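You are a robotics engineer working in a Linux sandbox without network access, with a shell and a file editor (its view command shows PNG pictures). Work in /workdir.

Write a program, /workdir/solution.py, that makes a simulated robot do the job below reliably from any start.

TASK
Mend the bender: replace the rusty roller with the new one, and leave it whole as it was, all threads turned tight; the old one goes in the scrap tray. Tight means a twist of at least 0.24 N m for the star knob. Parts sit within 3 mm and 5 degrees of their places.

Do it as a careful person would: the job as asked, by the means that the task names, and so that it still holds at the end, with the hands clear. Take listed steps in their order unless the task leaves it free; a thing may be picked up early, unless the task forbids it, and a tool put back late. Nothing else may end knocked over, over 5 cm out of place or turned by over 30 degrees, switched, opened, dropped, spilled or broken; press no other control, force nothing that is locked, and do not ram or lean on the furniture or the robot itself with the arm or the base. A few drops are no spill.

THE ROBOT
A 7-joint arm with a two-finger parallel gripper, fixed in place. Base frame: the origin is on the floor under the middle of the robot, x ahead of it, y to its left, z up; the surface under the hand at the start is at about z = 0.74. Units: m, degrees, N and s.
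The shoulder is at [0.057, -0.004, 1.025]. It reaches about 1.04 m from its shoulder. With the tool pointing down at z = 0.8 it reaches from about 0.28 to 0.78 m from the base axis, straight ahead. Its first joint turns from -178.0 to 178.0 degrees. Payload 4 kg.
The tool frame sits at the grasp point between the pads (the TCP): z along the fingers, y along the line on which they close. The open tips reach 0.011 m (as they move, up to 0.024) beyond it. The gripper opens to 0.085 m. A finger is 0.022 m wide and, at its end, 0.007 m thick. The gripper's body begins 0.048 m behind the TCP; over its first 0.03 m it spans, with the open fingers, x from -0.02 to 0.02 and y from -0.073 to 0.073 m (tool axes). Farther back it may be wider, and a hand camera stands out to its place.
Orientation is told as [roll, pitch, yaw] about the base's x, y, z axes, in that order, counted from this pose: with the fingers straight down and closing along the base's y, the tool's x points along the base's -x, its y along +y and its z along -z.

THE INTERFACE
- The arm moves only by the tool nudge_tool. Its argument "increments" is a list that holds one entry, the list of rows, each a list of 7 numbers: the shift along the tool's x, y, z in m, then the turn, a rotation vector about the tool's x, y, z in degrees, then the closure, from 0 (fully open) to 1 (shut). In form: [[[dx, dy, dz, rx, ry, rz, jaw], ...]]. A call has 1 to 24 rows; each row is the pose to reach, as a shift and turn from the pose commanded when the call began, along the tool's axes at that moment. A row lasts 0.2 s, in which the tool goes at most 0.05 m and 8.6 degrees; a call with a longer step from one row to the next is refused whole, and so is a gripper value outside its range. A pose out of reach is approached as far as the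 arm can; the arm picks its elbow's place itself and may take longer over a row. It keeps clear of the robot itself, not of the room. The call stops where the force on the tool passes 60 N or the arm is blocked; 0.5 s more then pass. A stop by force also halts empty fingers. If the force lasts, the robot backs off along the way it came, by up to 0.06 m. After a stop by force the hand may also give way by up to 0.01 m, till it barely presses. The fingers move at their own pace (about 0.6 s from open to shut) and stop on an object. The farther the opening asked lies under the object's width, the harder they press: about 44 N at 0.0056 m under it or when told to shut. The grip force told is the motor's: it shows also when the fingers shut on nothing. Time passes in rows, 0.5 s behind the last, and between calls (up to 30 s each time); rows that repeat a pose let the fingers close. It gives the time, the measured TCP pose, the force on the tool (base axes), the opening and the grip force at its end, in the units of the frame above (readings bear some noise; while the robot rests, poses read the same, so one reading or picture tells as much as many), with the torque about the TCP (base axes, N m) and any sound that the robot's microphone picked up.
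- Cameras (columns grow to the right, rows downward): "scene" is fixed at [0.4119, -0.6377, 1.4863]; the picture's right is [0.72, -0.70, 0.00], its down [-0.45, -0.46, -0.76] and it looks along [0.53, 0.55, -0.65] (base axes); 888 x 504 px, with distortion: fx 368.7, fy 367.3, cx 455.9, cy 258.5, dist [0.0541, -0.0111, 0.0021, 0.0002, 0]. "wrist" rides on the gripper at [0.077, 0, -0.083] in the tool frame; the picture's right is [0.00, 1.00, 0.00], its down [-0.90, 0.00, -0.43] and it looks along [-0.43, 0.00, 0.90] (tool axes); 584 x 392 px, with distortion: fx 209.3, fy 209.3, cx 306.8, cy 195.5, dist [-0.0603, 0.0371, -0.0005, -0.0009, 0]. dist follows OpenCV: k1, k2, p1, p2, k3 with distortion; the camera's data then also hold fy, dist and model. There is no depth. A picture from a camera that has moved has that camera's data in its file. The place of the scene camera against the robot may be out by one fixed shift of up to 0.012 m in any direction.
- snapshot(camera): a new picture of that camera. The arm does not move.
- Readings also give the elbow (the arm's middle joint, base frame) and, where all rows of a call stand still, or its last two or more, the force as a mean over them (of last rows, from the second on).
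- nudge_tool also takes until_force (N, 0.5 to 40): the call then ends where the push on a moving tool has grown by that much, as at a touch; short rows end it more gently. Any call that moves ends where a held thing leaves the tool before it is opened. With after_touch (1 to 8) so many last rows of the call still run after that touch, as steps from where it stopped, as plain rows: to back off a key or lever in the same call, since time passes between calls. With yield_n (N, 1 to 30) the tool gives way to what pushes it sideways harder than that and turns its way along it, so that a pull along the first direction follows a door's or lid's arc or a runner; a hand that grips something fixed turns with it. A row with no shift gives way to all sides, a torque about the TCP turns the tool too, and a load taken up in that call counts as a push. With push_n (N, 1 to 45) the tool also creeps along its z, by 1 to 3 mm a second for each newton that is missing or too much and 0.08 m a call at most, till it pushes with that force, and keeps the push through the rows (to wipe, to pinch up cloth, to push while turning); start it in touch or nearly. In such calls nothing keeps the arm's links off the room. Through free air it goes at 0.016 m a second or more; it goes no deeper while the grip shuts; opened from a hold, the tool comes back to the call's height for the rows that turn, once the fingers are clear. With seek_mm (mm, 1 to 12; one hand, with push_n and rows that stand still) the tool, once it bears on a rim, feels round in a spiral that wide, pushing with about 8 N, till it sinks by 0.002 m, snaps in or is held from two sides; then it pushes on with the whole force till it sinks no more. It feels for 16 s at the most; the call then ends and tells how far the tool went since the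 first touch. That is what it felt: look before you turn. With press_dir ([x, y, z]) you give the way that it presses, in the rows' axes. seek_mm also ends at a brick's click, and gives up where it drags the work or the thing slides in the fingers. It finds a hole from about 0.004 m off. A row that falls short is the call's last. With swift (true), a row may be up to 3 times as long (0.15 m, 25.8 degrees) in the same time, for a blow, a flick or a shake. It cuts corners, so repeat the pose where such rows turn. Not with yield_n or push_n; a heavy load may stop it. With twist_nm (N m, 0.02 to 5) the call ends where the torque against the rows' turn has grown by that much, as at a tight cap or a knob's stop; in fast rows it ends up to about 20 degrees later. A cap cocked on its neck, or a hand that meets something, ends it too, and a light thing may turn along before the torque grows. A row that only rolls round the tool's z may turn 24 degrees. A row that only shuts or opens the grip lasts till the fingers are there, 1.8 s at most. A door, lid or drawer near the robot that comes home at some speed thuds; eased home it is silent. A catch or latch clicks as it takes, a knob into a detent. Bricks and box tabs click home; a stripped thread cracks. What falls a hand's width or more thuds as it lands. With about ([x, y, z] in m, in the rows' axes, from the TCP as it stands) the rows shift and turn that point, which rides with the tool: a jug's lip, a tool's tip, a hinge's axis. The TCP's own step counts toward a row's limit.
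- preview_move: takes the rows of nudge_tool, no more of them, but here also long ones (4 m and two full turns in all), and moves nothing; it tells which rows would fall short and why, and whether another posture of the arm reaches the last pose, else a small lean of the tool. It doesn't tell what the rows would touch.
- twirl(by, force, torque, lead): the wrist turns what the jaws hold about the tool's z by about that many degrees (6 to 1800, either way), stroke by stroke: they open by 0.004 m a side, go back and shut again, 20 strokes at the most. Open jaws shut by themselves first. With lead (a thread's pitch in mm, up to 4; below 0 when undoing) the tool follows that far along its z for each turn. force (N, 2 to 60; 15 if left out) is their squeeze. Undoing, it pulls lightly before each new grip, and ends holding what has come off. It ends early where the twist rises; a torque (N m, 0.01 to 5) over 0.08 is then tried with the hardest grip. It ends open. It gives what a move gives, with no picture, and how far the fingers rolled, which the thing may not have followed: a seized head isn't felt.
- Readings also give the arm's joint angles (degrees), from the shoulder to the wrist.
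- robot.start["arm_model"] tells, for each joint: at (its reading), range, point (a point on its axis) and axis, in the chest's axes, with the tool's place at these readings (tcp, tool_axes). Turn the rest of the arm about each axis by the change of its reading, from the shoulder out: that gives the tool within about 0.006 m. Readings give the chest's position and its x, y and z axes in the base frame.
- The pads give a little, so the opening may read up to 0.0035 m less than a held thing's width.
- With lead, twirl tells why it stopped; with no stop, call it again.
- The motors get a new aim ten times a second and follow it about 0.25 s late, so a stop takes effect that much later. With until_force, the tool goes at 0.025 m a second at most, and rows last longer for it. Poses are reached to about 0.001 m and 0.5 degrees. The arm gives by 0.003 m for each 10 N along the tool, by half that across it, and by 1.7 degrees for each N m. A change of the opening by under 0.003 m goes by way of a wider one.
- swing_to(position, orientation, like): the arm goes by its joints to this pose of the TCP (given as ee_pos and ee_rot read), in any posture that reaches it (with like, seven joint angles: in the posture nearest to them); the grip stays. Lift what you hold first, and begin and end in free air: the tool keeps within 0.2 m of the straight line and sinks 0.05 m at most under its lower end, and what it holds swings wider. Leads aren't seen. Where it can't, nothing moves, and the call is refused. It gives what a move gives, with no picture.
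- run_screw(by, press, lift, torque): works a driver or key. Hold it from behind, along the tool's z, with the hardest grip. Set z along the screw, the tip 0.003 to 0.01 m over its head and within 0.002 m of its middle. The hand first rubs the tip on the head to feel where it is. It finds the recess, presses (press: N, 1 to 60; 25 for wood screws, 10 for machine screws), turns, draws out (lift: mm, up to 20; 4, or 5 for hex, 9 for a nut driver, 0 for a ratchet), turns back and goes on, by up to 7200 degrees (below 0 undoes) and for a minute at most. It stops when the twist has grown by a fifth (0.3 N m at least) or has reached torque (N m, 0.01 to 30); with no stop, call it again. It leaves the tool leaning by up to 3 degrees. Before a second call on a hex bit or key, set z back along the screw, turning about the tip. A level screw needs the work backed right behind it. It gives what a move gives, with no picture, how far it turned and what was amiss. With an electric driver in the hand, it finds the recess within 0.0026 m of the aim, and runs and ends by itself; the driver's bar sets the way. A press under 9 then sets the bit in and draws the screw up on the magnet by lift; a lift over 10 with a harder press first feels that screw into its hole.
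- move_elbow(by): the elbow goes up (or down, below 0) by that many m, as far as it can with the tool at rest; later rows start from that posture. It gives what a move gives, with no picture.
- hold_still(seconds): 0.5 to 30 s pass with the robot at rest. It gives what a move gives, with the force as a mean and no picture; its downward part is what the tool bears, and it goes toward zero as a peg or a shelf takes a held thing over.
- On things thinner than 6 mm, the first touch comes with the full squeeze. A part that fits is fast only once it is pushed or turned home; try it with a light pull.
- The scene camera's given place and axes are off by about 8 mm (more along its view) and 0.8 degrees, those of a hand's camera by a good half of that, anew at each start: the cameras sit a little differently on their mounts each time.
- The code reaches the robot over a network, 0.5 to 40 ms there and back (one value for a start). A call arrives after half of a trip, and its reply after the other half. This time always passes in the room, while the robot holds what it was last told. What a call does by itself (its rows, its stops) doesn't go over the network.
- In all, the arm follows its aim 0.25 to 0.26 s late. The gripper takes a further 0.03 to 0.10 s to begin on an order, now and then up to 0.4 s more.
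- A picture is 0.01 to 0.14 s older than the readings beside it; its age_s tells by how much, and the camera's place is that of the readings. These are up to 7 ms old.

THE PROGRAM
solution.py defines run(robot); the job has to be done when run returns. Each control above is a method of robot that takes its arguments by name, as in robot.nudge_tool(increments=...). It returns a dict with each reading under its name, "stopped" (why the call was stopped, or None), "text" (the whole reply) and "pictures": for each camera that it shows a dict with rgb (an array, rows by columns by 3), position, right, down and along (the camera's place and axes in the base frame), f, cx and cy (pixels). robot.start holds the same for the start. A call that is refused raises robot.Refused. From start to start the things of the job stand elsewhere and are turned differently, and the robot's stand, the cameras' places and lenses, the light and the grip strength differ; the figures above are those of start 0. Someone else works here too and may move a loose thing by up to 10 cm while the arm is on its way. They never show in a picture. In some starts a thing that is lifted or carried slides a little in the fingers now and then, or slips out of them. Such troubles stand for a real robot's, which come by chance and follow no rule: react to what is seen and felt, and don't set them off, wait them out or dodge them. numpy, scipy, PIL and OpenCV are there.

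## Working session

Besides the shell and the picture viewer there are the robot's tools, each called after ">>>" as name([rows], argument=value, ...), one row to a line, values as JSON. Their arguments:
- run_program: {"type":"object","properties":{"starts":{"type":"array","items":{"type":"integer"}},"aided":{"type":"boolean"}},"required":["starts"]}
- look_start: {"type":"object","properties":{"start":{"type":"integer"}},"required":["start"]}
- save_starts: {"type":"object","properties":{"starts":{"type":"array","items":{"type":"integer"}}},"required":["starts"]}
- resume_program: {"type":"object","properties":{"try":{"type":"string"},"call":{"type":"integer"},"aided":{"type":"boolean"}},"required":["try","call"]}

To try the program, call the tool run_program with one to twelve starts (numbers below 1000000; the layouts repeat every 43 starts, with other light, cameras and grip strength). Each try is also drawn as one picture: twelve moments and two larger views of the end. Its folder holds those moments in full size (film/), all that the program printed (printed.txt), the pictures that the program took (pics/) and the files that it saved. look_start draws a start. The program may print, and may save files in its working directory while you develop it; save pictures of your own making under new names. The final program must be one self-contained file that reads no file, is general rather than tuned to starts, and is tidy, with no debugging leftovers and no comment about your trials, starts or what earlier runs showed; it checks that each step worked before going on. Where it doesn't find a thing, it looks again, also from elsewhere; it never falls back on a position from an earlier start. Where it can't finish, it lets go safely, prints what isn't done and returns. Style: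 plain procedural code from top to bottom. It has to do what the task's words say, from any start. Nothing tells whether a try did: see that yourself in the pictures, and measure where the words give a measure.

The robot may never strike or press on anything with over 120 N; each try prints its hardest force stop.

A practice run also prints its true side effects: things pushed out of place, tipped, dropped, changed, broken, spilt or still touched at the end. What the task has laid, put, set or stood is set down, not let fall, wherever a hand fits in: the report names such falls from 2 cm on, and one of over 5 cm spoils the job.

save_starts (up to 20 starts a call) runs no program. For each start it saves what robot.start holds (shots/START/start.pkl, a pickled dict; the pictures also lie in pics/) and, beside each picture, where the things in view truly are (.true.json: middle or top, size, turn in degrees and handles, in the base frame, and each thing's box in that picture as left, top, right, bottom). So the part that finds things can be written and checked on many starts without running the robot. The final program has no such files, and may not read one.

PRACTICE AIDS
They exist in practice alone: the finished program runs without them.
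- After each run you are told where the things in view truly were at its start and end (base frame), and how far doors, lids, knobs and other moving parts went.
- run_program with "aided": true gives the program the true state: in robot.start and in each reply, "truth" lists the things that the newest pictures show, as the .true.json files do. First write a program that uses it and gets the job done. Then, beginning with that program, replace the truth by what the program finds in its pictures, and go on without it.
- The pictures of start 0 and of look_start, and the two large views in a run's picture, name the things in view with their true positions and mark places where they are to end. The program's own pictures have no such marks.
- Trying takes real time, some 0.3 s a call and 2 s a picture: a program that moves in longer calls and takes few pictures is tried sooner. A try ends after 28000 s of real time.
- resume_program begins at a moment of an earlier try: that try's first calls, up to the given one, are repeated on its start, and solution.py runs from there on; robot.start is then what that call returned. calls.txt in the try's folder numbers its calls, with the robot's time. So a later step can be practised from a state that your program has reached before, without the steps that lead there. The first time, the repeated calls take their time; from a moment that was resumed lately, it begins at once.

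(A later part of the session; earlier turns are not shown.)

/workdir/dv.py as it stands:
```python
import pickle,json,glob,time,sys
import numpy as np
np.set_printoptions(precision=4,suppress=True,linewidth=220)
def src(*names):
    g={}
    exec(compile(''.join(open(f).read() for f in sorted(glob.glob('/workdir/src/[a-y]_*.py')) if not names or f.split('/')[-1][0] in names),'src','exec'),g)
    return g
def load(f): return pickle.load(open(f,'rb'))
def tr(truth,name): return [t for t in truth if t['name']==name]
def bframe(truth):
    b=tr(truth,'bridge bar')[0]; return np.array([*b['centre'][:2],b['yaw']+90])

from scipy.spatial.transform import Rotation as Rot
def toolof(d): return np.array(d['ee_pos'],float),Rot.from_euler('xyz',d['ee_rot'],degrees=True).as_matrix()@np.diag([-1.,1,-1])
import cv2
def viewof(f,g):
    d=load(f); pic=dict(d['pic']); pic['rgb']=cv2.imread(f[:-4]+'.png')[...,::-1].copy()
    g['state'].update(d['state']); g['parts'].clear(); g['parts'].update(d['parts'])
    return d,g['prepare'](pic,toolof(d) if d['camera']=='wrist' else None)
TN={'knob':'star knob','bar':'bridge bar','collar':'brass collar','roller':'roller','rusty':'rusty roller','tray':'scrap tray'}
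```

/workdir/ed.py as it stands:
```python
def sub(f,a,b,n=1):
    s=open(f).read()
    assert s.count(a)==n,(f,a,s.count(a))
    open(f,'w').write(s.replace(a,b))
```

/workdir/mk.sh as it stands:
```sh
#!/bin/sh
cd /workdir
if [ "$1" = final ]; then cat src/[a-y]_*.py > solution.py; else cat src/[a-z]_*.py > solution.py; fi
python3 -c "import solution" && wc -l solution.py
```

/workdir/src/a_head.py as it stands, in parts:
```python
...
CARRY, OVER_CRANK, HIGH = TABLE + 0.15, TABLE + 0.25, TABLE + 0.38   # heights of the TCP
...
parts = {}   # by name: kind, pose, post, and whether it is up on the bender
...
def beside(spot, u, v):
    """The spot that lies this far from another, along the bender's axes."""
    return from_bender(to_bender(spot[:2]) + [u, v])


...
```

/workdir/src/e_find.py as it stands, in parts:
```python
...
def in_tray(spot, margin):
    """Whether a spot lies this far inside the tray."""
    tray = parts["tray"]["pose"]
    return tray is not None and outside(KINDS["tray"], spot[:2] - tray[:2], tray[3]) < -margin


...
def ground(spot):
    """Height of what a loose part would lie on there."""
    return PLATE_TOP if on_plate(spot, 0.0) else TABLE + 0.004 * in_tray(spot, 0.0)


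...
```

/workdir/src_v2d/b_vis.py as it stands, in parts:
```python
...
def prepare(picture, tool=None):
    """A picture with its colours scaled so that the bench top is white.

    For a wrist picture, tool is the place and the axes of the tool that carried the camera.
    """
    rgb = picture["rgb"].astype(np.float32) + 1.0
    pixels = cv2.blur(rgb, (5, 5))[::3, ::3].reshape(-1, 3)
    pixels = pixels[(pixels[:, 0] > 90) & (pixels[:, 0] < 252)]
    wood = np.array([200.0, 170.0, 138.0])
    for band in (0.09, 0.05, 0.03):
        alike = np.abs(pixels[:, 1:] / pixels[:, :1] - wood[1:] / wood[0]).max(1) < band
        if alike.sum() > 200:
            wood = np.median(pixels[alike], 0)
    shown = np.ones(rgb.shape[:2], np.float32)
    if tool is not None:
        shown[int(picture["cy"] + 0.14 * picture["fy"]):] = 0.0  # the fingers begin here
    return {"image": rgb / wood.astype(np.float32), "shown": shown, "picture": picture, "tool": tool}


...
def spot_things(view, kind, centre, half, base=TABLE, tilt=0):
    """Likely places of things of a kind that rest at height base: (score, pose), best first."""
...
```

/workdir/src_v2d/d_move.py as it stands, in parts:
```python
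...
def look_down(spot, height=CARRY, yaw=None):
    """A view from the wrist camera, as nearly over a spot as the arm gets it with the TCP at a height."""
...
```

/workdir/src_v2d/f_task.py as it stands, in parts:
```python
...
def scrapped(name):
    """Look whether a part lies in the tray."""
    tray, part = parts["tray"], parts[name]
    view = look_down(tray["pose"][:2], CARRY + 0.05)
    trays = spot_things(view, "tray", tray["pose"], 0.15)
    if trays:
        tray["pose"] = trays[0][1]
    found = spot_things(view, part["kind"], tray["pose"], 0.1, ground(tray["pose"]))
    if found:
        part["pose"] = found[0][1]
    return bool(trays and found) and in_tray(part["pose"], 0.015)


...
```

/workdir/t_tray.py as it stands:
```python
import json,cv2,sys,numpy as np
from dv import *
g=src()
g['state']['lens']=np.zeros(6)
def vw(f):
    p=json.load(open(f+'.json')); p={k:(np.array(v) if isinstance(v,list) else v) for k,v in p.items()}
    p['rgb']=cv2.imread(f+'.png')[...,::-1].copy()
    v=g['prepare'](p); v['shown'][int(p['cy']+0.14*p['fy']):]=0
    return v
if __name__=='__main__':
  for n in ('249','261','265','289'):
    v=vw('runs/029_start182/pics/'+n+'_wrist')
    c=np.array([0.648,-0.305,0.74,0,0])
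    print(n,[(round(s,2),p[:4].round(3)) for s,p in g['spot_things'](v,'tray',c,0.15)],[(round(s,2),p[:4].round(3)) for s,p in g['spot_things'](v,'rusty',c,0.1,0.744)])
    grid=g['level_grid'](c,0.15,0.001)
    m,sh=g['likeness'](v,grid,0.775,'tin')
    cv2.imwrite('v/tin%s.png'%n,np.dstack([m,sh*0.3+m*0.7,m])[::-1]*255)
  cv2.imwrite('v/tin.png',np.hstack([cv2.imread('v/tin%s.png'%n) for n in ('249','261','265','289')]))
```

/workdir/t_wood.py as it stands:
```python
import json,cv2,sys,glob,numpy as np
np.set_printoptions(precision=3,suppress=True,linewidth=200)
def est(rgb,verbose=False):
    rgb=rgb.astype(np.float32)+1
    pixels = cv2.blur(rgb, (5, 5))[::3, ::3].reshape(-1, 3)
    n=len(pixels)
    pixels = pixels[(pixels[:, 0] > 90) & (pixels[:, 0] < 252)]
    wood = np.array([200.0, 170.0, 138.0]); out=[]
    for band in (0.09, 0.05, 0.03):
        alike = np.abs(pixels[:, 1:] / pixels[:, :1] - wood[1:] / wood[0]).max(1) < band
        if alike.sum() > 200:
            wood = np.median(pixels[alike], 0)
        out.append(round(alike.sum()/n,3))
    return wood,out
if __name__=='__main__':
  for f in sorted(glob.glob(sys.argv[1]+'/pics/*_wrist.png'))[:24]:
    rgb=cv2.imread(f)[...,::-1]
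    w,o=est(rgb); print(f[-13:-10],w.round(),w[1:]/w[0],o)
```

```bash
cd /workdir && cat > t_wood3.py <<'E'
import json,cv2,sys,glob,os,pickle,numpy as np
from multiprocessing import Pool
from t_wood import est
from dv import *
cv2.setNumThreads(1)
g=src()
BENCH=np.stack(np.meshgrid(np.arange(0.4,0.8,0.005),np.arange(-0.5,0.5,0.005),g['TABLE']),-1)[:,:,0]
def new(p,wrist,bands=(0.14,0.07,0.04,0.03)):
    rgb=p['rgb'].astype(np.float32)+1
    shown=np.ones(rgb.shape[:2],np.float32)
    if wrist: shown[int(p['cy']+0.14*p['fy']):]=0
    px=g['project']({'picture':p,'tool':None},BENCH)
    c=g['sample'](cv2.blur(rgb,(5,5))*shown[...,None],px).reshape(-1,3)
    c=c[(c[:,0]>90)&(c[:,0]<252)]
    wood=np.array([200.,175.,146.])
    for band in bands:
        alike=np.abs(c[:,1:]/c[:,:1]-wood[1:]/wood[0]).max(1)<band
        if alike.sum()>50: wood=np.median(c[alike],0)
    return wood,alike.sum(),len(c)
def work(f):
    try: p=json.load(open(f[:-4]+'.json'))
    except Exception: return None
    p={k:(np.array(v) if isinstance(v,list) else v) for k,v in p.items()}
    p['rgb']=cv2.imread(f)[...,::-1].copy()
    return (f,*new(p,'wrist' in f))
if __name__=='__main__':
    old=pickle.load(open('wood.pkl','rb'))
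    with Pool(2) as P: r=P.map(work,[x[0] for x in old],50)
    pickle.dump([(o[0],o[1],n[1],n[2],n[3]) for o,n in zip(old,r)],open('wood3.pkl','wb'))
E
time python3 t_wood3.py; cat > t_wood4.py <<'E'
import pickle,numpy as np,collections
np.set_printoptions(precision=3,suppress=True,linewidth=200)
r=pickle.load(open('/workdir/wood3.pkl','rb'))
q=[0,0.5,2,10,50,90,98,99.5,100]
for cam in ('wrist','scene'):
    R=[x for x in r if cam in x[0]]
    o=np.array([x[1] for x in R]); n=np.array([x[2] for x in R])
    print(cam,len(R))
    print('bright new/old',np.percentile(n[:,0]/o[:,0],q))
    print('b/r new-old',np.percentile(n[:,2]/n[:,0]-o[:,2]/o[:,0],q))
    print('count',np.percentile([x[3] for x in R],q))
    print('share',np.percentile([x[3]/max(x[4],1) for x in R],q))
    by=collections.defaultdict(list)
    for x in R: by[x[0].split('/')[1]].append(x)
    for i,nm in ((1,'old'),(2,'new')):
        dev=np.concatenate([[x[i][2]/x[i][0]-np.median([y[i][2]/y[i][0] for y in v]) for x in v] for v in by.values() if len(v)>5] or [[0]])
        print(nm,'b/r dev in run',np.percentile(dev,q))
    print([(x[0][5:],x[1].round(),x[2].round(),int(x[3]),x[4]) for x in R if x[3]<150][:12])
E
python3 t_wood4.py
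```

```text
wrist 3920
bright new/old [0.638 0.865 0.904 0.934 0.99  1.05  1.155 1.433 1.693]
b/r new-old [-0.097 -0.045 -0.025 -0.011  0.014  0.052  0.069  0.15   0.184]
count [   0.       0.       1.38   744.    1472.    3334.1   5261.48  6273.405 7511.   ]
share [0.    0.    0.019 0.342 0.489 0.662 0.758 0.83  1.   ]
old b/r dev in run [-0.105 -0.1   -0.037 -0.019  0.     0.019  0.031  0.037  0.06 ]
new b/r dev in run [-0.102 -0.077 -0.061 -0.043  0.     0.02   0.036  0.05   0.067]
[('013_start40/pics/000_wrist.png', array([198., 170., 140.], dtype=float32), array([200., 175., 146.]), 0, 0), ('013_start40/pics/006_wrist.png', array([173., 150., 125.], dtype=float32), array([200., 175., 146.]), 0, 0), ('013_start40/pics/023_wrist.png', array([185., 160., 135.], dtype=float32), array([200., 175., 146.]), 0, 0), ('013_start40/pics/048_wrist.png', array([190., 159., 127.], dtype=float32), array([200., 175., 146.]), 1, 79), ('013_start40/pics/056_wrist.png', array([202., 170., 136.], dtype=float32), array([200., 175., 146.]), 0, 87), ('013_start40/pics/065_wrist.png', array([195., 164., 132.], dtype=float32), array([200., 175., 146.]), 0, 81), ('013_start40/pics/073_wrist.png', array([204., 171., 138.], dtype=float32), array([200., 175., 146.]), 0, 97), ('013_start40/pics/081_wrist.png', array([180., 151., 121.], dtype=float32), array([200., 175., 146.]), 0, 56), ('013_start40/pics/086_wrist.png', array([166., 143., 118.], dtype=float32), array([200., 175., 146.]), 0, 0), ('013_start40/pics/096_wrist.png', array([173., 149., 124.], dtype=float32), array([200., 175., 146.]), 0, 0), ('013_start40/pics/105_wrist.png', array([176., 152., 126.], dtype=float32), array([200., 175., 146.]), 0, 0), ('013_start40/pics/114_wrist.png', array([194., 168., 140.], dtype=float32), array([200.,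 175., 146.]), 0, 0)]
scene 269
bright new/old [0.817 0.834 0.86  0.93  1.035 1.465 1.679 1.762 1.765]
b/r new-old [-0.072 -0.07  -0.059 -0.03   0.008  0.049  0.063  0.071  0.16 ]
count [ 757.   2838.48 3623.2  4882.6  6636.   8031.4  8725.32 9220.14 9443.  ]
share [0.059 0.375 0.407 0.436 0.513 0.594 0.728 0.769 0.774]
old b/r dev in run [-0.018 -0.018 -0.017 -0.016  0.     0.008  0.015  0.016  0.017]
new b/r dev in run [-0.042 -0.041 -0.041 -0.036  0.     0.008  0.013  0.014  0.014]
[]
real	1m34.413s
user	2m1.364s
sys	0m34.959s
```

```bash
cd /workdir && cat > t_wood5.py <<'E'
import json,cv2,sys,glob,os,pickle,numpy as np,collections
from multiprocessing import Pool
cv2.setNumThreads(1)
np.set_printoptions(precision=3,suppress=True,linewidth=200)
def est(pixels,wood,bands):
    wood=np.array(wood,float)
    for band in bands:
        alike = np.abs(pixels[:, 1:] / pixels[:, :1] - wood[1:] / wood[0]).max(1) < band
        if alike.sum() > 200: wood = np.median(pixels[alike], 0)
    return wood
V={'old':((200,170,138),(0.09,0.05,0.03)),'C1':((200,175,147),(0.13,0.07,0.04,0.03)),'C2':((200,175,147),(0.15,0.09,0.05,0.03)),'C3':((200,175,147),(0.11,0.05,0.03))}
def work(f):
    rgb=cv2.imread(f)[...,::-1].astype(np.float32)+1
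    p=cv2.blur(rgb,(5,5))[::3,::3].reshape(-1,3); p=p[(p[:,0]>90)&(p[:,0]<252)]
    return [est(p,*v) for v in V.values()]
if __name__=='__main__':
    fs=[x[0] for x in pickle.load(open('wood.pkl','rb'))]
    with Pool(2) as P: r=np.array(P.map(work,fs,50))
    pickle.dump((fs,r),open('wood5.pkl','wb'))
    q=[0,0.5,2,10,50,90,98,99.5,100]
    for cam in ('wrist','scene'):
        idx=[i for i,f in enumerate(fs) if cam in f]
        by=collections.defaultdict(list)
        for i in idx: by[fs[i].split('/')[1]].append(i)
        c=r[...,2]/r[...,0]
        for k,nm in enumerate(V):
            print(cam,nm,'vs old',np.percentile(c[idx,k]-c[idx,0],q),'bright',np.percentile(r[idx,k,0]/r[idx,0,0],[0,0.5,50,99.5,100]))
            if cam=='wrist': print('     in run',np.percentile(np.concatenate([c[v,k]-np.median(c[v,k]) for v in by.values() if len(v)>5]),q))
E
time python3 t_wood5.py
```

```text
wrist old vs old [0. 0. 0. 0. 0. 0. 0. 0. 0.] bright [1. 1. 1. 1. 1.]
     in run [-0.105 -0.1   -0.037 -0.019  0.     0.019  0.031  0.037  0.06 ]
wrist C1 vs old [-0.032 -0.009 -0.005 -0.002  0.002  0.03   0.053  0.143  0.227] bright [0.632 0.899 0.998 1.193 1.596]
     in run [-0.064 -0.049 -0.039 -0.021  0.     0.023  0.036  0.045  0.179]
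wrist C2 vs old [-0.076 -0.01  -0.004 -0.     0.001  0.031  0.055  0.143  0.162] bright [0.634 0.891 0.999 1.192 1.593]
     in run [-0.06  -0.048 -0.039 -0.022  0.     0.022  0.034  0.044  0.062]
wrist C3 vs old [-0.003 -0.001 -0.     0.     0.003  0.025  0.048  0.13   0.15 ] bright [0.634 0.898 0.998 1.188 1.596]
     in run [-0.061 -0.048 -0.038 -0.021  0.     0.021  0.032  0.039  0.062]
scene old vs old [0. 0. 0. 0. 0. 0. 0. 0. 0.] bright [1. 1. 1. 1. 1.]
scene C1 vs old [-0.031 -0.011 -0.004 -0.001  0.004  0.068  0.173  0.18   0.183] bright [0.584 0.618 0.999 1.093 1.151]
scene C2 vs old [-0.003 -0.002 -0.001 -0.     0.005  0.149  0.197  0.225  0.225] bright [0.609 0.615 0.999 1.141 1.189]
scene C3 vs old [-0.003 -0.001 -0.001  0.     0.003  0.071  0.169  0.177  0.179] bright [0.601 0.622 0.999 1.093 1.098]
real	2m41.014s
user	4m27.096s
sys	0m5.395s
```

```bash
cd /workdir && python3 - <<'E'
from ed import sub
sub('src/b_vis.py','''    pixels = pixels[(pixels[:, 0] > 90) & (pixels[:, 0] < 252)]
    wood = np.array([200.0, 170.0, 138.0])
    for band in (0.09, 0.05, 0.03):
        alike = np.abs(pixels[:, 1:] / pixels[:, :1] - wood[1:] / wood[0]).max(1) < band
        if alike.sum() > 200:
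            wood = np.median(pixels[alike], 0)
''','''    badly_lit = (pixels[:, 0] < 90) | (pixels[:, 0] > 252)
    wood = np.array([200.0, 170.0, 138.0])
    for band in (0.09, 0.05, 0.03):
        unlike = np.abs(pixels[:, 1:] / pixels[:, :1] - wood[1:] / wood[0]).max(1) + badly_lit
        wood = np.median(pixels[unlike <= max(band, np.quantile(unlike, 0.05))], 0)
''')
sub('src/f_task.py','''    """Look whether a part lies in the tray."""
    tray, part = parts["tray"], parts[name]
    view = look_down(tray["pose"][:2], CARRY + 0.05)
    trays = spot_things(view, "tray", tray["pose"], 0.15)
    if trays:
        tray["pose"] = trays[0][1]
    found = spot_things(view, part["kind"], tray["pose"], 0.1, ground(tray["pose"]))
    if found:
        part["pose"] = found[0][1]
    return bool(trays and found) and in_tray(part["pose"], 0.015)
''','''    """Look whether a part lies in the tray, from a second place if the first does not show it there."""
    tray, part = parts["tray"], parts[name]
    for u in (0.0, -0.08):
        view = look_down(beside(tray["pose"], u, 0.03), CARRY + 0.05)
        trays = spot_things(view, "tray", tray["pose"], 0.15)
        if trays:
            tray["pose"] = trays[0][1]
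        found = spot_things(view, part["kind"], tray["pose"], 0.1, ground(tray["pose"]))
        if found:
            part["pose"] = found[0][1]
        if trays and found and in_tray(part["pose"], 0.015):
            return True
    return False
''')
E
python3 t_tray.py 2>/dev/null; cat > t_wood6.py <<'E'
import cv2,pickle,numpy as np,collections
from multiprocessing import Pool
from dv import *
g=src(); cv2.setNumThreads(1)
def work(f):
    rgb=cv2.imread(f)[...,::-1]
    v=g['prepare']({'rgb':rgb})
    return (rgb[0,0]+1.0)/v['image'][0,0]
if __name__=='__main__':
    fs,r=pickle.load(open('wood5.pkl','rb')); o=r[:,0]
    with Pool(2) as P: n=np.array(P.map(work,fs,50))
    q=[0,0.5,2,10,50,90,98,99.5,100]
    for cam in ('wrist','scene'):
        idx=[i for i,f in enumerate(fs) if cam in f]
        by=collections.defaultdict(list)
        for i in idx: by[fs[i].split('/')[1]].append(i)
        c,co=n[:,2]/n[:,0],o[:,2]/o[:,0]
        print(cam,'vs old',np.percentile((c-co)[idx],q),'bright',np.percentile((n[:,0]/o[:,0])[idx],q))
        if cam=='wrist': print('     in run',np.percentile(np.concatenate([c[v]-np.median(c[v]) for v in by.values() if len(v)>5]),q))
        print(collections.Counter(fs[i].split('/')[1] for i in idx if abs(c[i]-co[i])>0.02))
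E
python3 t_wood6.py
```

```text
249 [(0.83, array([ 0.648, -0.301,  0.74 ,  0.   ]))] []
261 [(0.72, array([ 0.648, -0.305,  0.74 ,  0.   ]))] [(0.95, array([ 0.644, -0.303,  0.744,  0.   ]))]
265 [(0.72, array([ 0.648, -0.305,  0.74 ,  0.   ]))] [(0.95, array([ 0.644, -0.303,  0.744,  0.   ]))]
289 [(0.72, array([ 0.648, -0.305,  0.74 ,  0.   ]))] [(0.93, array([ 0.646, -0.301,  0.744,  0.   ]))]
wrist vs old [-0.0213 -0.0007 -0.0003 -0.0001  0.      0.0001  0.0005  0.1191  0.1468] bright [0.9871 0.9985 0.9995 0.9999 1.     1.     1.0007 1.1298 1.5428]
     in run [-0.0704 -0.0458 -0.0342 -0.0182  0.      0.0192  0.0308  0.0366  0.0596]
Counter({'029_start182': 28, '018_start118': 5})
scene vs old [-0.0029 -0.0014 -0.0007 -0.0002 -0.      0.0002  0.001   0.003   0.1592] bright [0.7522 0.9888 0.9986 0.9997 1.     1.0003 1.0019 1.0118 1.0145]
Counter({'21': 1})
```

>>> save_starts(starts=[500,501,502,503,504,505,506,507,508,509,510,511,512,513,514,515,516,517,518,519])

```text
shots/500: start.pkl, pics/000_scene.true.json, pics/000_wrist.true.json
shots/501: start.pkl, pics/000_scene.true.json, pics/000_wrist.true.json
shots/502: start.pkl, pics/000_scene.true.json, pics/000_wrist.true.json
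shots/503: start.pkl, pics/000_scene.true.json, pics/000_wrist.true.json
shots/504: start.pkl, pics/000_scene.true.json, pics/000_wrist.true.json
shots/505: start.pkl, pics/000_scene.true.json, pics/000_wrist.true.json
shots/506: start.pkl, pics/000_scene.true.json, pics/000_wrist.true.json
shots/507: start.pkl, pics/000_scene.true.json, pics/000_wrist.true.json
shots/508: start.pkl, pics/000_scene.true.json, pics/000_wrist.true.json
shots/509: start.pkl, pics/000_scene.true.json, pics/000_wrist.true.json
shots/510: start.pkl, pics/000_scene.true.json, pics/000_wrist.true.json
shots/511: start.pkl, pics/000_scene.true.json, pics/000_wrist.true.json
shots/512: start.pkl, pics/000_scene.true.json, pics/000_wrist.true.json
shots/513: start.pkl, pics/000_scene.true.json, pics/000_wrist.true.json
shots/514: start.pkl, pics/000_scene.true.json, pics/000_wrist.true.json
shots/515: start.pkl, pics/000_scene.true.json, pics/000_wrist.true.json
shots/516: start.pkl, pics/000_scene.true.json, pics/000_wrist.true.json
shots/517: start.pkl, pics/000_scene.true.json, pics/000_wrist.true.json
shots/518: start.pkl, pics/000_scene.true.json, pics/000_wrist.true.json
shots/519: start.pkl, pics/000_scene.true.json, pics/000_wrist.true.json
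```

>>> save_starts(starts=[520,521,522,523,524,525,526,527,528,529,530,531,532,533,534,535,536,537,538,539])

```text
shots/520: start.pkl, pics/000_scene.true.json, pics/000_wrist.true.json
shots/521: start.pkl, pics/000_scene.true.json, pics/000_wrist.true.json
shots/522: start.pkl, pics/000_scene.true.json, pics/000_wrist.true.json
shots/523: start.pkl, pics/000_scene.true.json, pics/000_wrist.true.json
shots/524: start.pkl, pics/000_scene.true.json, pics/000_wrist.true.json
shots/525: start.pkl, pics/000_scene.true.json, pics/000_wrist.true.json
shots/526: start.pkl, pics/000_scene.true.json, pics/000_wrist.true.json
shots/527: start.pkl, pics/000_scene.true.json, pics/000_wrist.true.json
shots/528: start.pkl, pics/000_scene.true.json, pics/000_wrist.true.json
shots/529: start.pkl, pics/000_scene.true.json, pics/000_wrist.true.json
shots/530: start.pkl, pics/000_scene.true.json, pics/000_wrist.true.json
shots/531: start.pkl, pics/000_scene.true.json, pics/000_wrist.true.json
shots/532: start.pkl, pics/000_scene.true.json, pics/000_wrist.true.json
shots/533: start.pkl, pics/000_scene.true.json, pics/000_wrist.true.json
shots/534: start.pkl, pics/000_scene.true.json, pics/000_wrist.true.json
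shots/535: start.pkl, pics/000_scene.true.json, pics/000_wrist.true.json
shots/536: start.pkl, pics/000_scene.true.json, pics/000_wrist.true.json
shots/537: start.pkl, pics/000_scene.true.json, pics/000_wrist.true.json
shots/538: start.pkl, pics/000_scene.true.json, pics/000_wrist.true.json
shots/539: start.pkl, pics/000_scene.true.json, pics/000_wrist.true.json
```

>>> save_starts(starts=[540,541,542,543,544,545,546,547,548,549,550,551,552,553,554,555,556,557,558,559])

```text
shots/540: start.pkl, pics/000_scene.true.json, pics/000_wrist.true.json
shots/541: start.pkl, pics/000_scene.true.json, pics/000_wrist.true.json
shots/542: start.pkl, pics/000_scene.true.json, pics/000_wrist.true.json
shots/543: start.pkl, pics/000_scene.true.json, pics/000_wrist.true.json
shots/544: start.pkl, pics/000_scene.true.json, pics/000_wrist.true.json
shots/545: start.pkl, pics/000_scene.true.json, pics/000_wrist.true.json
shots/546: start.pkl, pics/000_scene.true.json, pics/000_wrist.true.json
shots/547: start.pkl, pics/000_scene.true.json, pics/000_wrist.true.json
shots/548: start.pkl, pics/000_scene.true.json, pics/000_wrist.true.json
shots/549: start.pkl, pics/000_scene.true.json, pics/000_wrist.true.json
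shots/550: start.pkl, pics/000_scene.true.json, pics/000_wrist.true.json
shots/551: start.pkl, pics/000_scene.true.json, pics/000_wrist.true.json
shots/552: start.pkl, pics/000_scene.true.json, pics/000_wrist.true.json
shots/553: start.pkl, pics/000_scene.true.json, pics/000_wrist.true.json
shots/554: start.pkl, pics/000_scene.true.json, pics/000_wrist.true.json
shots/555: start.pkl, pics/000_scene.true.json, pics/000_wrist.true.json
shots/556: start.pkl, pics/000_scene.true.json, pics/000_wrist.true.json
shots/557: start.pkl, pics/000_scene.true.json, pics/000_wrist.true.json
shots/558: start.pkl, pics/000_scene.true.json, pics/000_wrist.true.json
shots/559: start.pkl, pics/000_scene.true.json, pics/000_wrist.true.json
```

>>> save_starts(starts=[560,561,562,563,564,565,566,567,568,569,570,571,572,573,574,575,576,577,578,579])

```text
shots/560: start.pkl, pics/000_scene.true.json, pics/000_wrist.true.json
shots/561: start.pkl, pics/000_scene.true.json, pics/000_wrist.true.json
shots/562: start.pkl, pics/000_scene.true.json, pics/000_wrist.true.json
shots/563: start.pkl, pics/000_scene.true.json, pics/000_wrist.true.json
shots/564: start.pkl, pics/000_scene.true.json, pics/000_wrist.true.json
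shots/565: start.pkl, pics/000_scene.true.json, pics/000_wrist.true.json
shots/566: start.pkl, pics/000_scene.true.json, pics/000_wrist.true.json
shots/567: start.pkl, pics/000_scene.true.json, pics/000_wrist.true.json
shots/568: start.pkl, pics/000_scene.true.json, pics/000_wrist.true.json
shots/569: start.pkl, pics/000_scene.true.json, pics/000_wrist.true.json
shots/570: start.pkl, pics/000_scene.true.json, pics/000_wrist.true.json
shots/571: start.pkl, pics/000_scene.true.json, pics/000_wrist.true.json
shots/572: start.pkl, pics/000_scene.true.json, pics/000_wrist.true.json
shots/573: start.pkl, pics/000_scene.true.json, pics/000_wrist.true.json
shots/574: start.pkl, pics/000_scene.true.json, pics/000_wrist.true.json
shots/575: start.pkl, pics/000_scene.true.json, pics/000_wrist.true.json
shots/576: start.pkl, pics/000_scene.true.json, pics/000_wrist.true.json
shots/577: start.pkl, pics/000_scene.true.json, pics/000_wrist.true.json
shots/578: start.pkl, pics/000_scene.true.json, pics/000_wrist.true.json
shots/579: start.pkl, pics/000_scene.true.json, pics/000_wrist.true.json
```

>>> save_starts(starts=[580,581,582,583,584,585,586,587,588,589,590,591,592,593,594,595,596,597,598,599])

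```text
shots/580: start.pkl, pics/000_scene.true.json, pics/000_wrist.true.json
shots/581: start.pkl, pics/000_scene.true.json, pics/000_wrist.true.json
shots/582: start.pkl, pics/000_scene.true.json, pics/000_wrist.true.json
shots/583: start.pkl, pics/000_scene.true.json, pics/000_wrist.true.json
shots/584: start.pkl, pics/000_scene.true.json, pics/000_wrist.true.json
shots/585: start.pkl, pics/000_scene.true.json, pics/000_wrist.true.json
shots/586: start.pkl, pics/000_scene.true.json, pics/000_wrist.true.json
shots/587: start.pkl, pics/000_scene.true.json, pics/000_wrist.true.json
shots/588: start.pkl, pics/000_scene.true.json, pics/000_wrist.true.json
shots/589: start.pkl, pics/000_scene.true.json, pics/000_wrist.true.json
shots/590: start.pkl, pics/000_scene.true.json, pics/000_wrist.true.json
shots/591: start.pkl, pics/000_scene.true.json, pics/000_wrist.true.json
shots/592: start.pkl, pics/000_scene.true.json, pics/000_wrist.true.json
shots/593: start.pkl, pics/000_scene.true.json, pics/000_wrist.true.json
shots/594: start.pkl, pics/000_scene.true.json, pics/000_wrist.true.json
shots/595: start.pkl, pics/000_scene.true.json, pics/000_wrist.true.json
shots/596: start.pkl, pics/000_scene.true.json, pics/000_wrist.true.json
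shots/597: start.pkl, pics/000_scene.true.json, pics/000_wrist.true.json
shots/598: start.pkl, pics/000_scene.true.json, pics/000_wrist.true.json
shots/599: start.pkl, pics/000_scene.true.json, pics/000_wrist.true.json
```

>>> save_starts(starts=[600,601,602,603,604,605,606,607,608,609,610,611,612,613,614,615,616,617,618,619])

```text
shots/600: start.pkl, pics/000_scene.true.json, pics/000_wrist.true.json
shots/601: start.pkl, pics/000_scene.true.json, pics/000_wrist.true.json
shots/602: start.pkl, pics/000_scene.true.json, pics/000_wrist.true.json
shots/603: start.pkl, pics/000_scene.true.json, pics/000_wrist.true.json
shots/604: start.pkl, pics/000_scene.true.json, pics/000_wrist.true.json
shots/605: start.pkl, pics/000_scene.true.json, pics/000_wrist.true.json
shots/606: start.pkl, pics/000_scene.true.json, pics/000_wrist.true.json
shots/607: start.pkl, pics/000_scene.true.json, pics/000_wrist.true.json
shots/608: start.pkl, pics/000_scene.true.json, pics/000_wrist.true.json
shots/609: start.pkl, pics/000_scene.true.json, pics/000_wrist.true.json
shots/610: start.pkl, pics/000_scene.true.json, pics/000_wrist.true.json
shots/611: start.pkl, pics/000_scene.true.json, pics/000_wrist.true.json
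shots/612: start.pkl, pics/000_scene.true.json, pics/000_wrist.true.json
shots/613: start.pkl, pics/000_scene.true.json, pics/000_wrist.true.json
shots/614: start.pkl, pics/000_scene.true.json, pics/000_wrist.true.json
shots/615: start.pkl, pics/000_scene.true.json, pics/000_wrist.true.json
shots/616: start.pkl, pics/000_scene.true.json, pics/000_wrist.true.json
shots/617: start.pkl, pics/000_scene.true.json, pics/000_wrist.true.json
shots/618: start.pkl, pics/000_scene.true.json, pics/000_wrist.true.json
shots/619: start.pkl, pics/000_scene.true.json, pics/000_wrist.true.json
```

>>> save_starts(starts=[620,621,622,623,624,625,626,627,628,629,630,631,632,633,634,635,636,637,638,639])

```text
shots/620: start.pkl, pics/000_scene.true.json, pics/000_wrist.true.json
shots/621: start.pkl, pics/000_scene.true.json, pics/000_wrist.true.json
shots/622: start.pkl, pics/000_scene.true.json, pics/000_wrist.true.json
shots/623: start.pkl, pics/000_scene.true.json, pics/000_wrist.true.json
shots/624: start.pkl, pics/000_scene.true.json, pics/000_wrist.true.json
shots/625: start.pkl, pics/000_scene.true.json, pics/000_wrist.true.json
shots/626: start.pkl, pics/000_scene.true.json, pics/000_wrist.true.json
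shots/627: start.pkl, pics/000_scene.true.json, pics/000_wrist.true.json
shots/628: start.pkl, pics/000_scene.true.json, pics/000_wrist.true.json
shots/629: start.pkl, pics/000_scene.true.json, pics/000_wrist.true.json
shots/630: start.pkl, pics/000_scene.true.json, pics/000_wrist.true.json
shots/631: start.pkl, pics/000_scene.true.json, pics/000_wrist.true.json
shots/632: start.pkl, pics/000_scene.true.json, pics/000_wrist.true.json
shots/633: start.pkl, pics/000_scene.true.json, pics/000_wrist.true.json
shots/634: start.pkl, pics/000_scene.true.json, pics/000_wrist.true.json
shots/635: start.pkl, pics/000_scene.true.json, pics/000_wrist.true.json
shots/636: start.pkl, pics/000_scene.true.json, pics/000_wrist.true.json
shots/637: start.pkl, pics/000_scene.true.json, pics/000_wrist.true.json
shots/638: start.pkl, pics/000_scene.true.json, pics/000_wrist.true.json
shots/639: start.pkl, pics/000_scene.true.json, pics/000_wrist.true.json
```

```bash
cd /workdir && cat > t_ext.py <<'E'
import cv2,numpy as np,json
from dv import *
g=src()
rows=[]
for s in range(500,640):
    st=load(f'shots/{s}/start.pkl'); out=[s]
    for cam in ('wrist','scene'):
        p=st['pictures'][cam]; rgb=p['rgb']; v=g['prepare'](p); w=(rgb[0,0]+1.0)/v['image'][0,0]
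        out+= [w[0],w[1]/w[0],w[2]/w[0]]
        if cam=='wrist':
            gr=rgb.astype(np.float32).mean(2); h,wd=gr.shape
            dark=gr[int(h*.85):,:]; m=cv2.erode((cv2.blur(dark,(5,5))<60).astype(np.uint8),np.ones((7,7)))>0
            noise=np.median(np.abs(dark-cv2.blur(dark,(3,3)))[m]) if m.any() else 0
            gx=np.abs(cv2.Sobel(gr,cv2.CV_32F,1,0,ksize=1)); gb=np.abs(cv2.Sobel(cv2.GaussianBlur(gr,(0,0),2),cv2.CV_32F,1,0,ksize=1))
            e=gb>np.quantile(gb,0.995); sharp=np.median(gx[e]/gb[e])
            out+=[noise,sharp,(rgb[...,0]>250).mean()]
    rows.append(out)
R=np.array(rows)
for k,nm in enumerate('R g/r b/r noise sharp sat sR sg/r sb/r'.split(),1):
    o=np.argsort(R[:,k]); print(nm,[(int(R[i,0]),round(float(R[i,k]),3)) for i in o[:4]],'med',round(np.median(R[:,k]),3),[(int(R[i,0]),round(float(R[i,k]),3)) for i in o[-4:]])
t=R[:,2]-(0.875+0.62*(R[:,3]-0.725)); o=np.argsort(t); print('tint',[(int(R[i,0]),round(float(t[i]),3)) for i in np.r_[o[:3],o[-3:]]])
np.save('ext.npy',R)
E
python3 t_ext.py
```

```text
R [(521, 120.48), (621, 127.88), (632, 129.84), (630, 130.36)] med 188.6 [(602, 217.56), (574, 218.0), (626, 219.64), (534, 222.2)]
g/r [(541, 0.805), (625, 0.812), (633, 0.816), (519, 0.835)] med 0.873 [(521, 0.926), (630, 0.927), (524, 0.929), (548, 0.93)]
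b/r [(633, 0.617), (541, 0.619), (625, 0.636), (589, 0.637)] med 0.719 [(524, 0.785), (609, 0.794), (549, 0.798), (515, 0.8)]
noise [(588, 0.444), (502, 0.444), (515, 0.444), (507, 0.444)] med 0.481 [(573, 0.556), (616, 0.556), (597, 0.556), (508, 0.593)]
sharp [(565, 1.629), (568, 1.683), (526, 1.687), (505, 1.688)] med 1.983 [(501, 2.289), (535, 2.292), (620, 2.322), (603, 2.359)]
sat [(500, 0.0), (502, 0.0), (505, 0.0), (504, 0.0)] med 0.0 [(621, 0.164), (603, 0.19), (631, 0.192), (508, 0.326)]
sR [(593, 108.92), (590, 110.04), (624, 117.6), (572, 117.92)] med 163.56 [(535, 210.04), (631, 211.32), (555, 212.74), (618, 218.52)]
sg/r [(520, 0.813), (532, 0.816), (574, 0.825), (571, 0.831)] med 0.881 [(528, 0.923), (615, 0.929), (505, 0.931), (562, 0.952)]
sb/r [(520, 0.634), (532, 0.646), (571, 0.647), (625, 0.647)] med 0.724 [(608, 0.789), (591, 0.79), (535, 0.796), (505, 0.805)]
tint [(534, -0.027), (626, -0.016), (582, -0.015), (630, 0.029), (627, 0.029), (521, 0.039)]
```

```bash
cd /workdir && python3 - <<'E'
import cv2,numpy as np
S=[521,541,633,548,515,549,524,565,508,631,534,630]
ims=[]
for s in S:
    im=cv2.resize(cv2.imread(f'shots/{s}/pics/000_wrist.png'),(292,196),interpolation=cv2.INTER_AREA); cv2.putText(im,str(s),(4,18),0,0.6,(0,0,255),2); ims.append(im)
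cv2.imwrite('v/ext.png',np.vstack([np.hstack(ims[i:i+4]) for i in (0,4,8)]))
E
./mk.sh
```

```text
1336 solution.py
```

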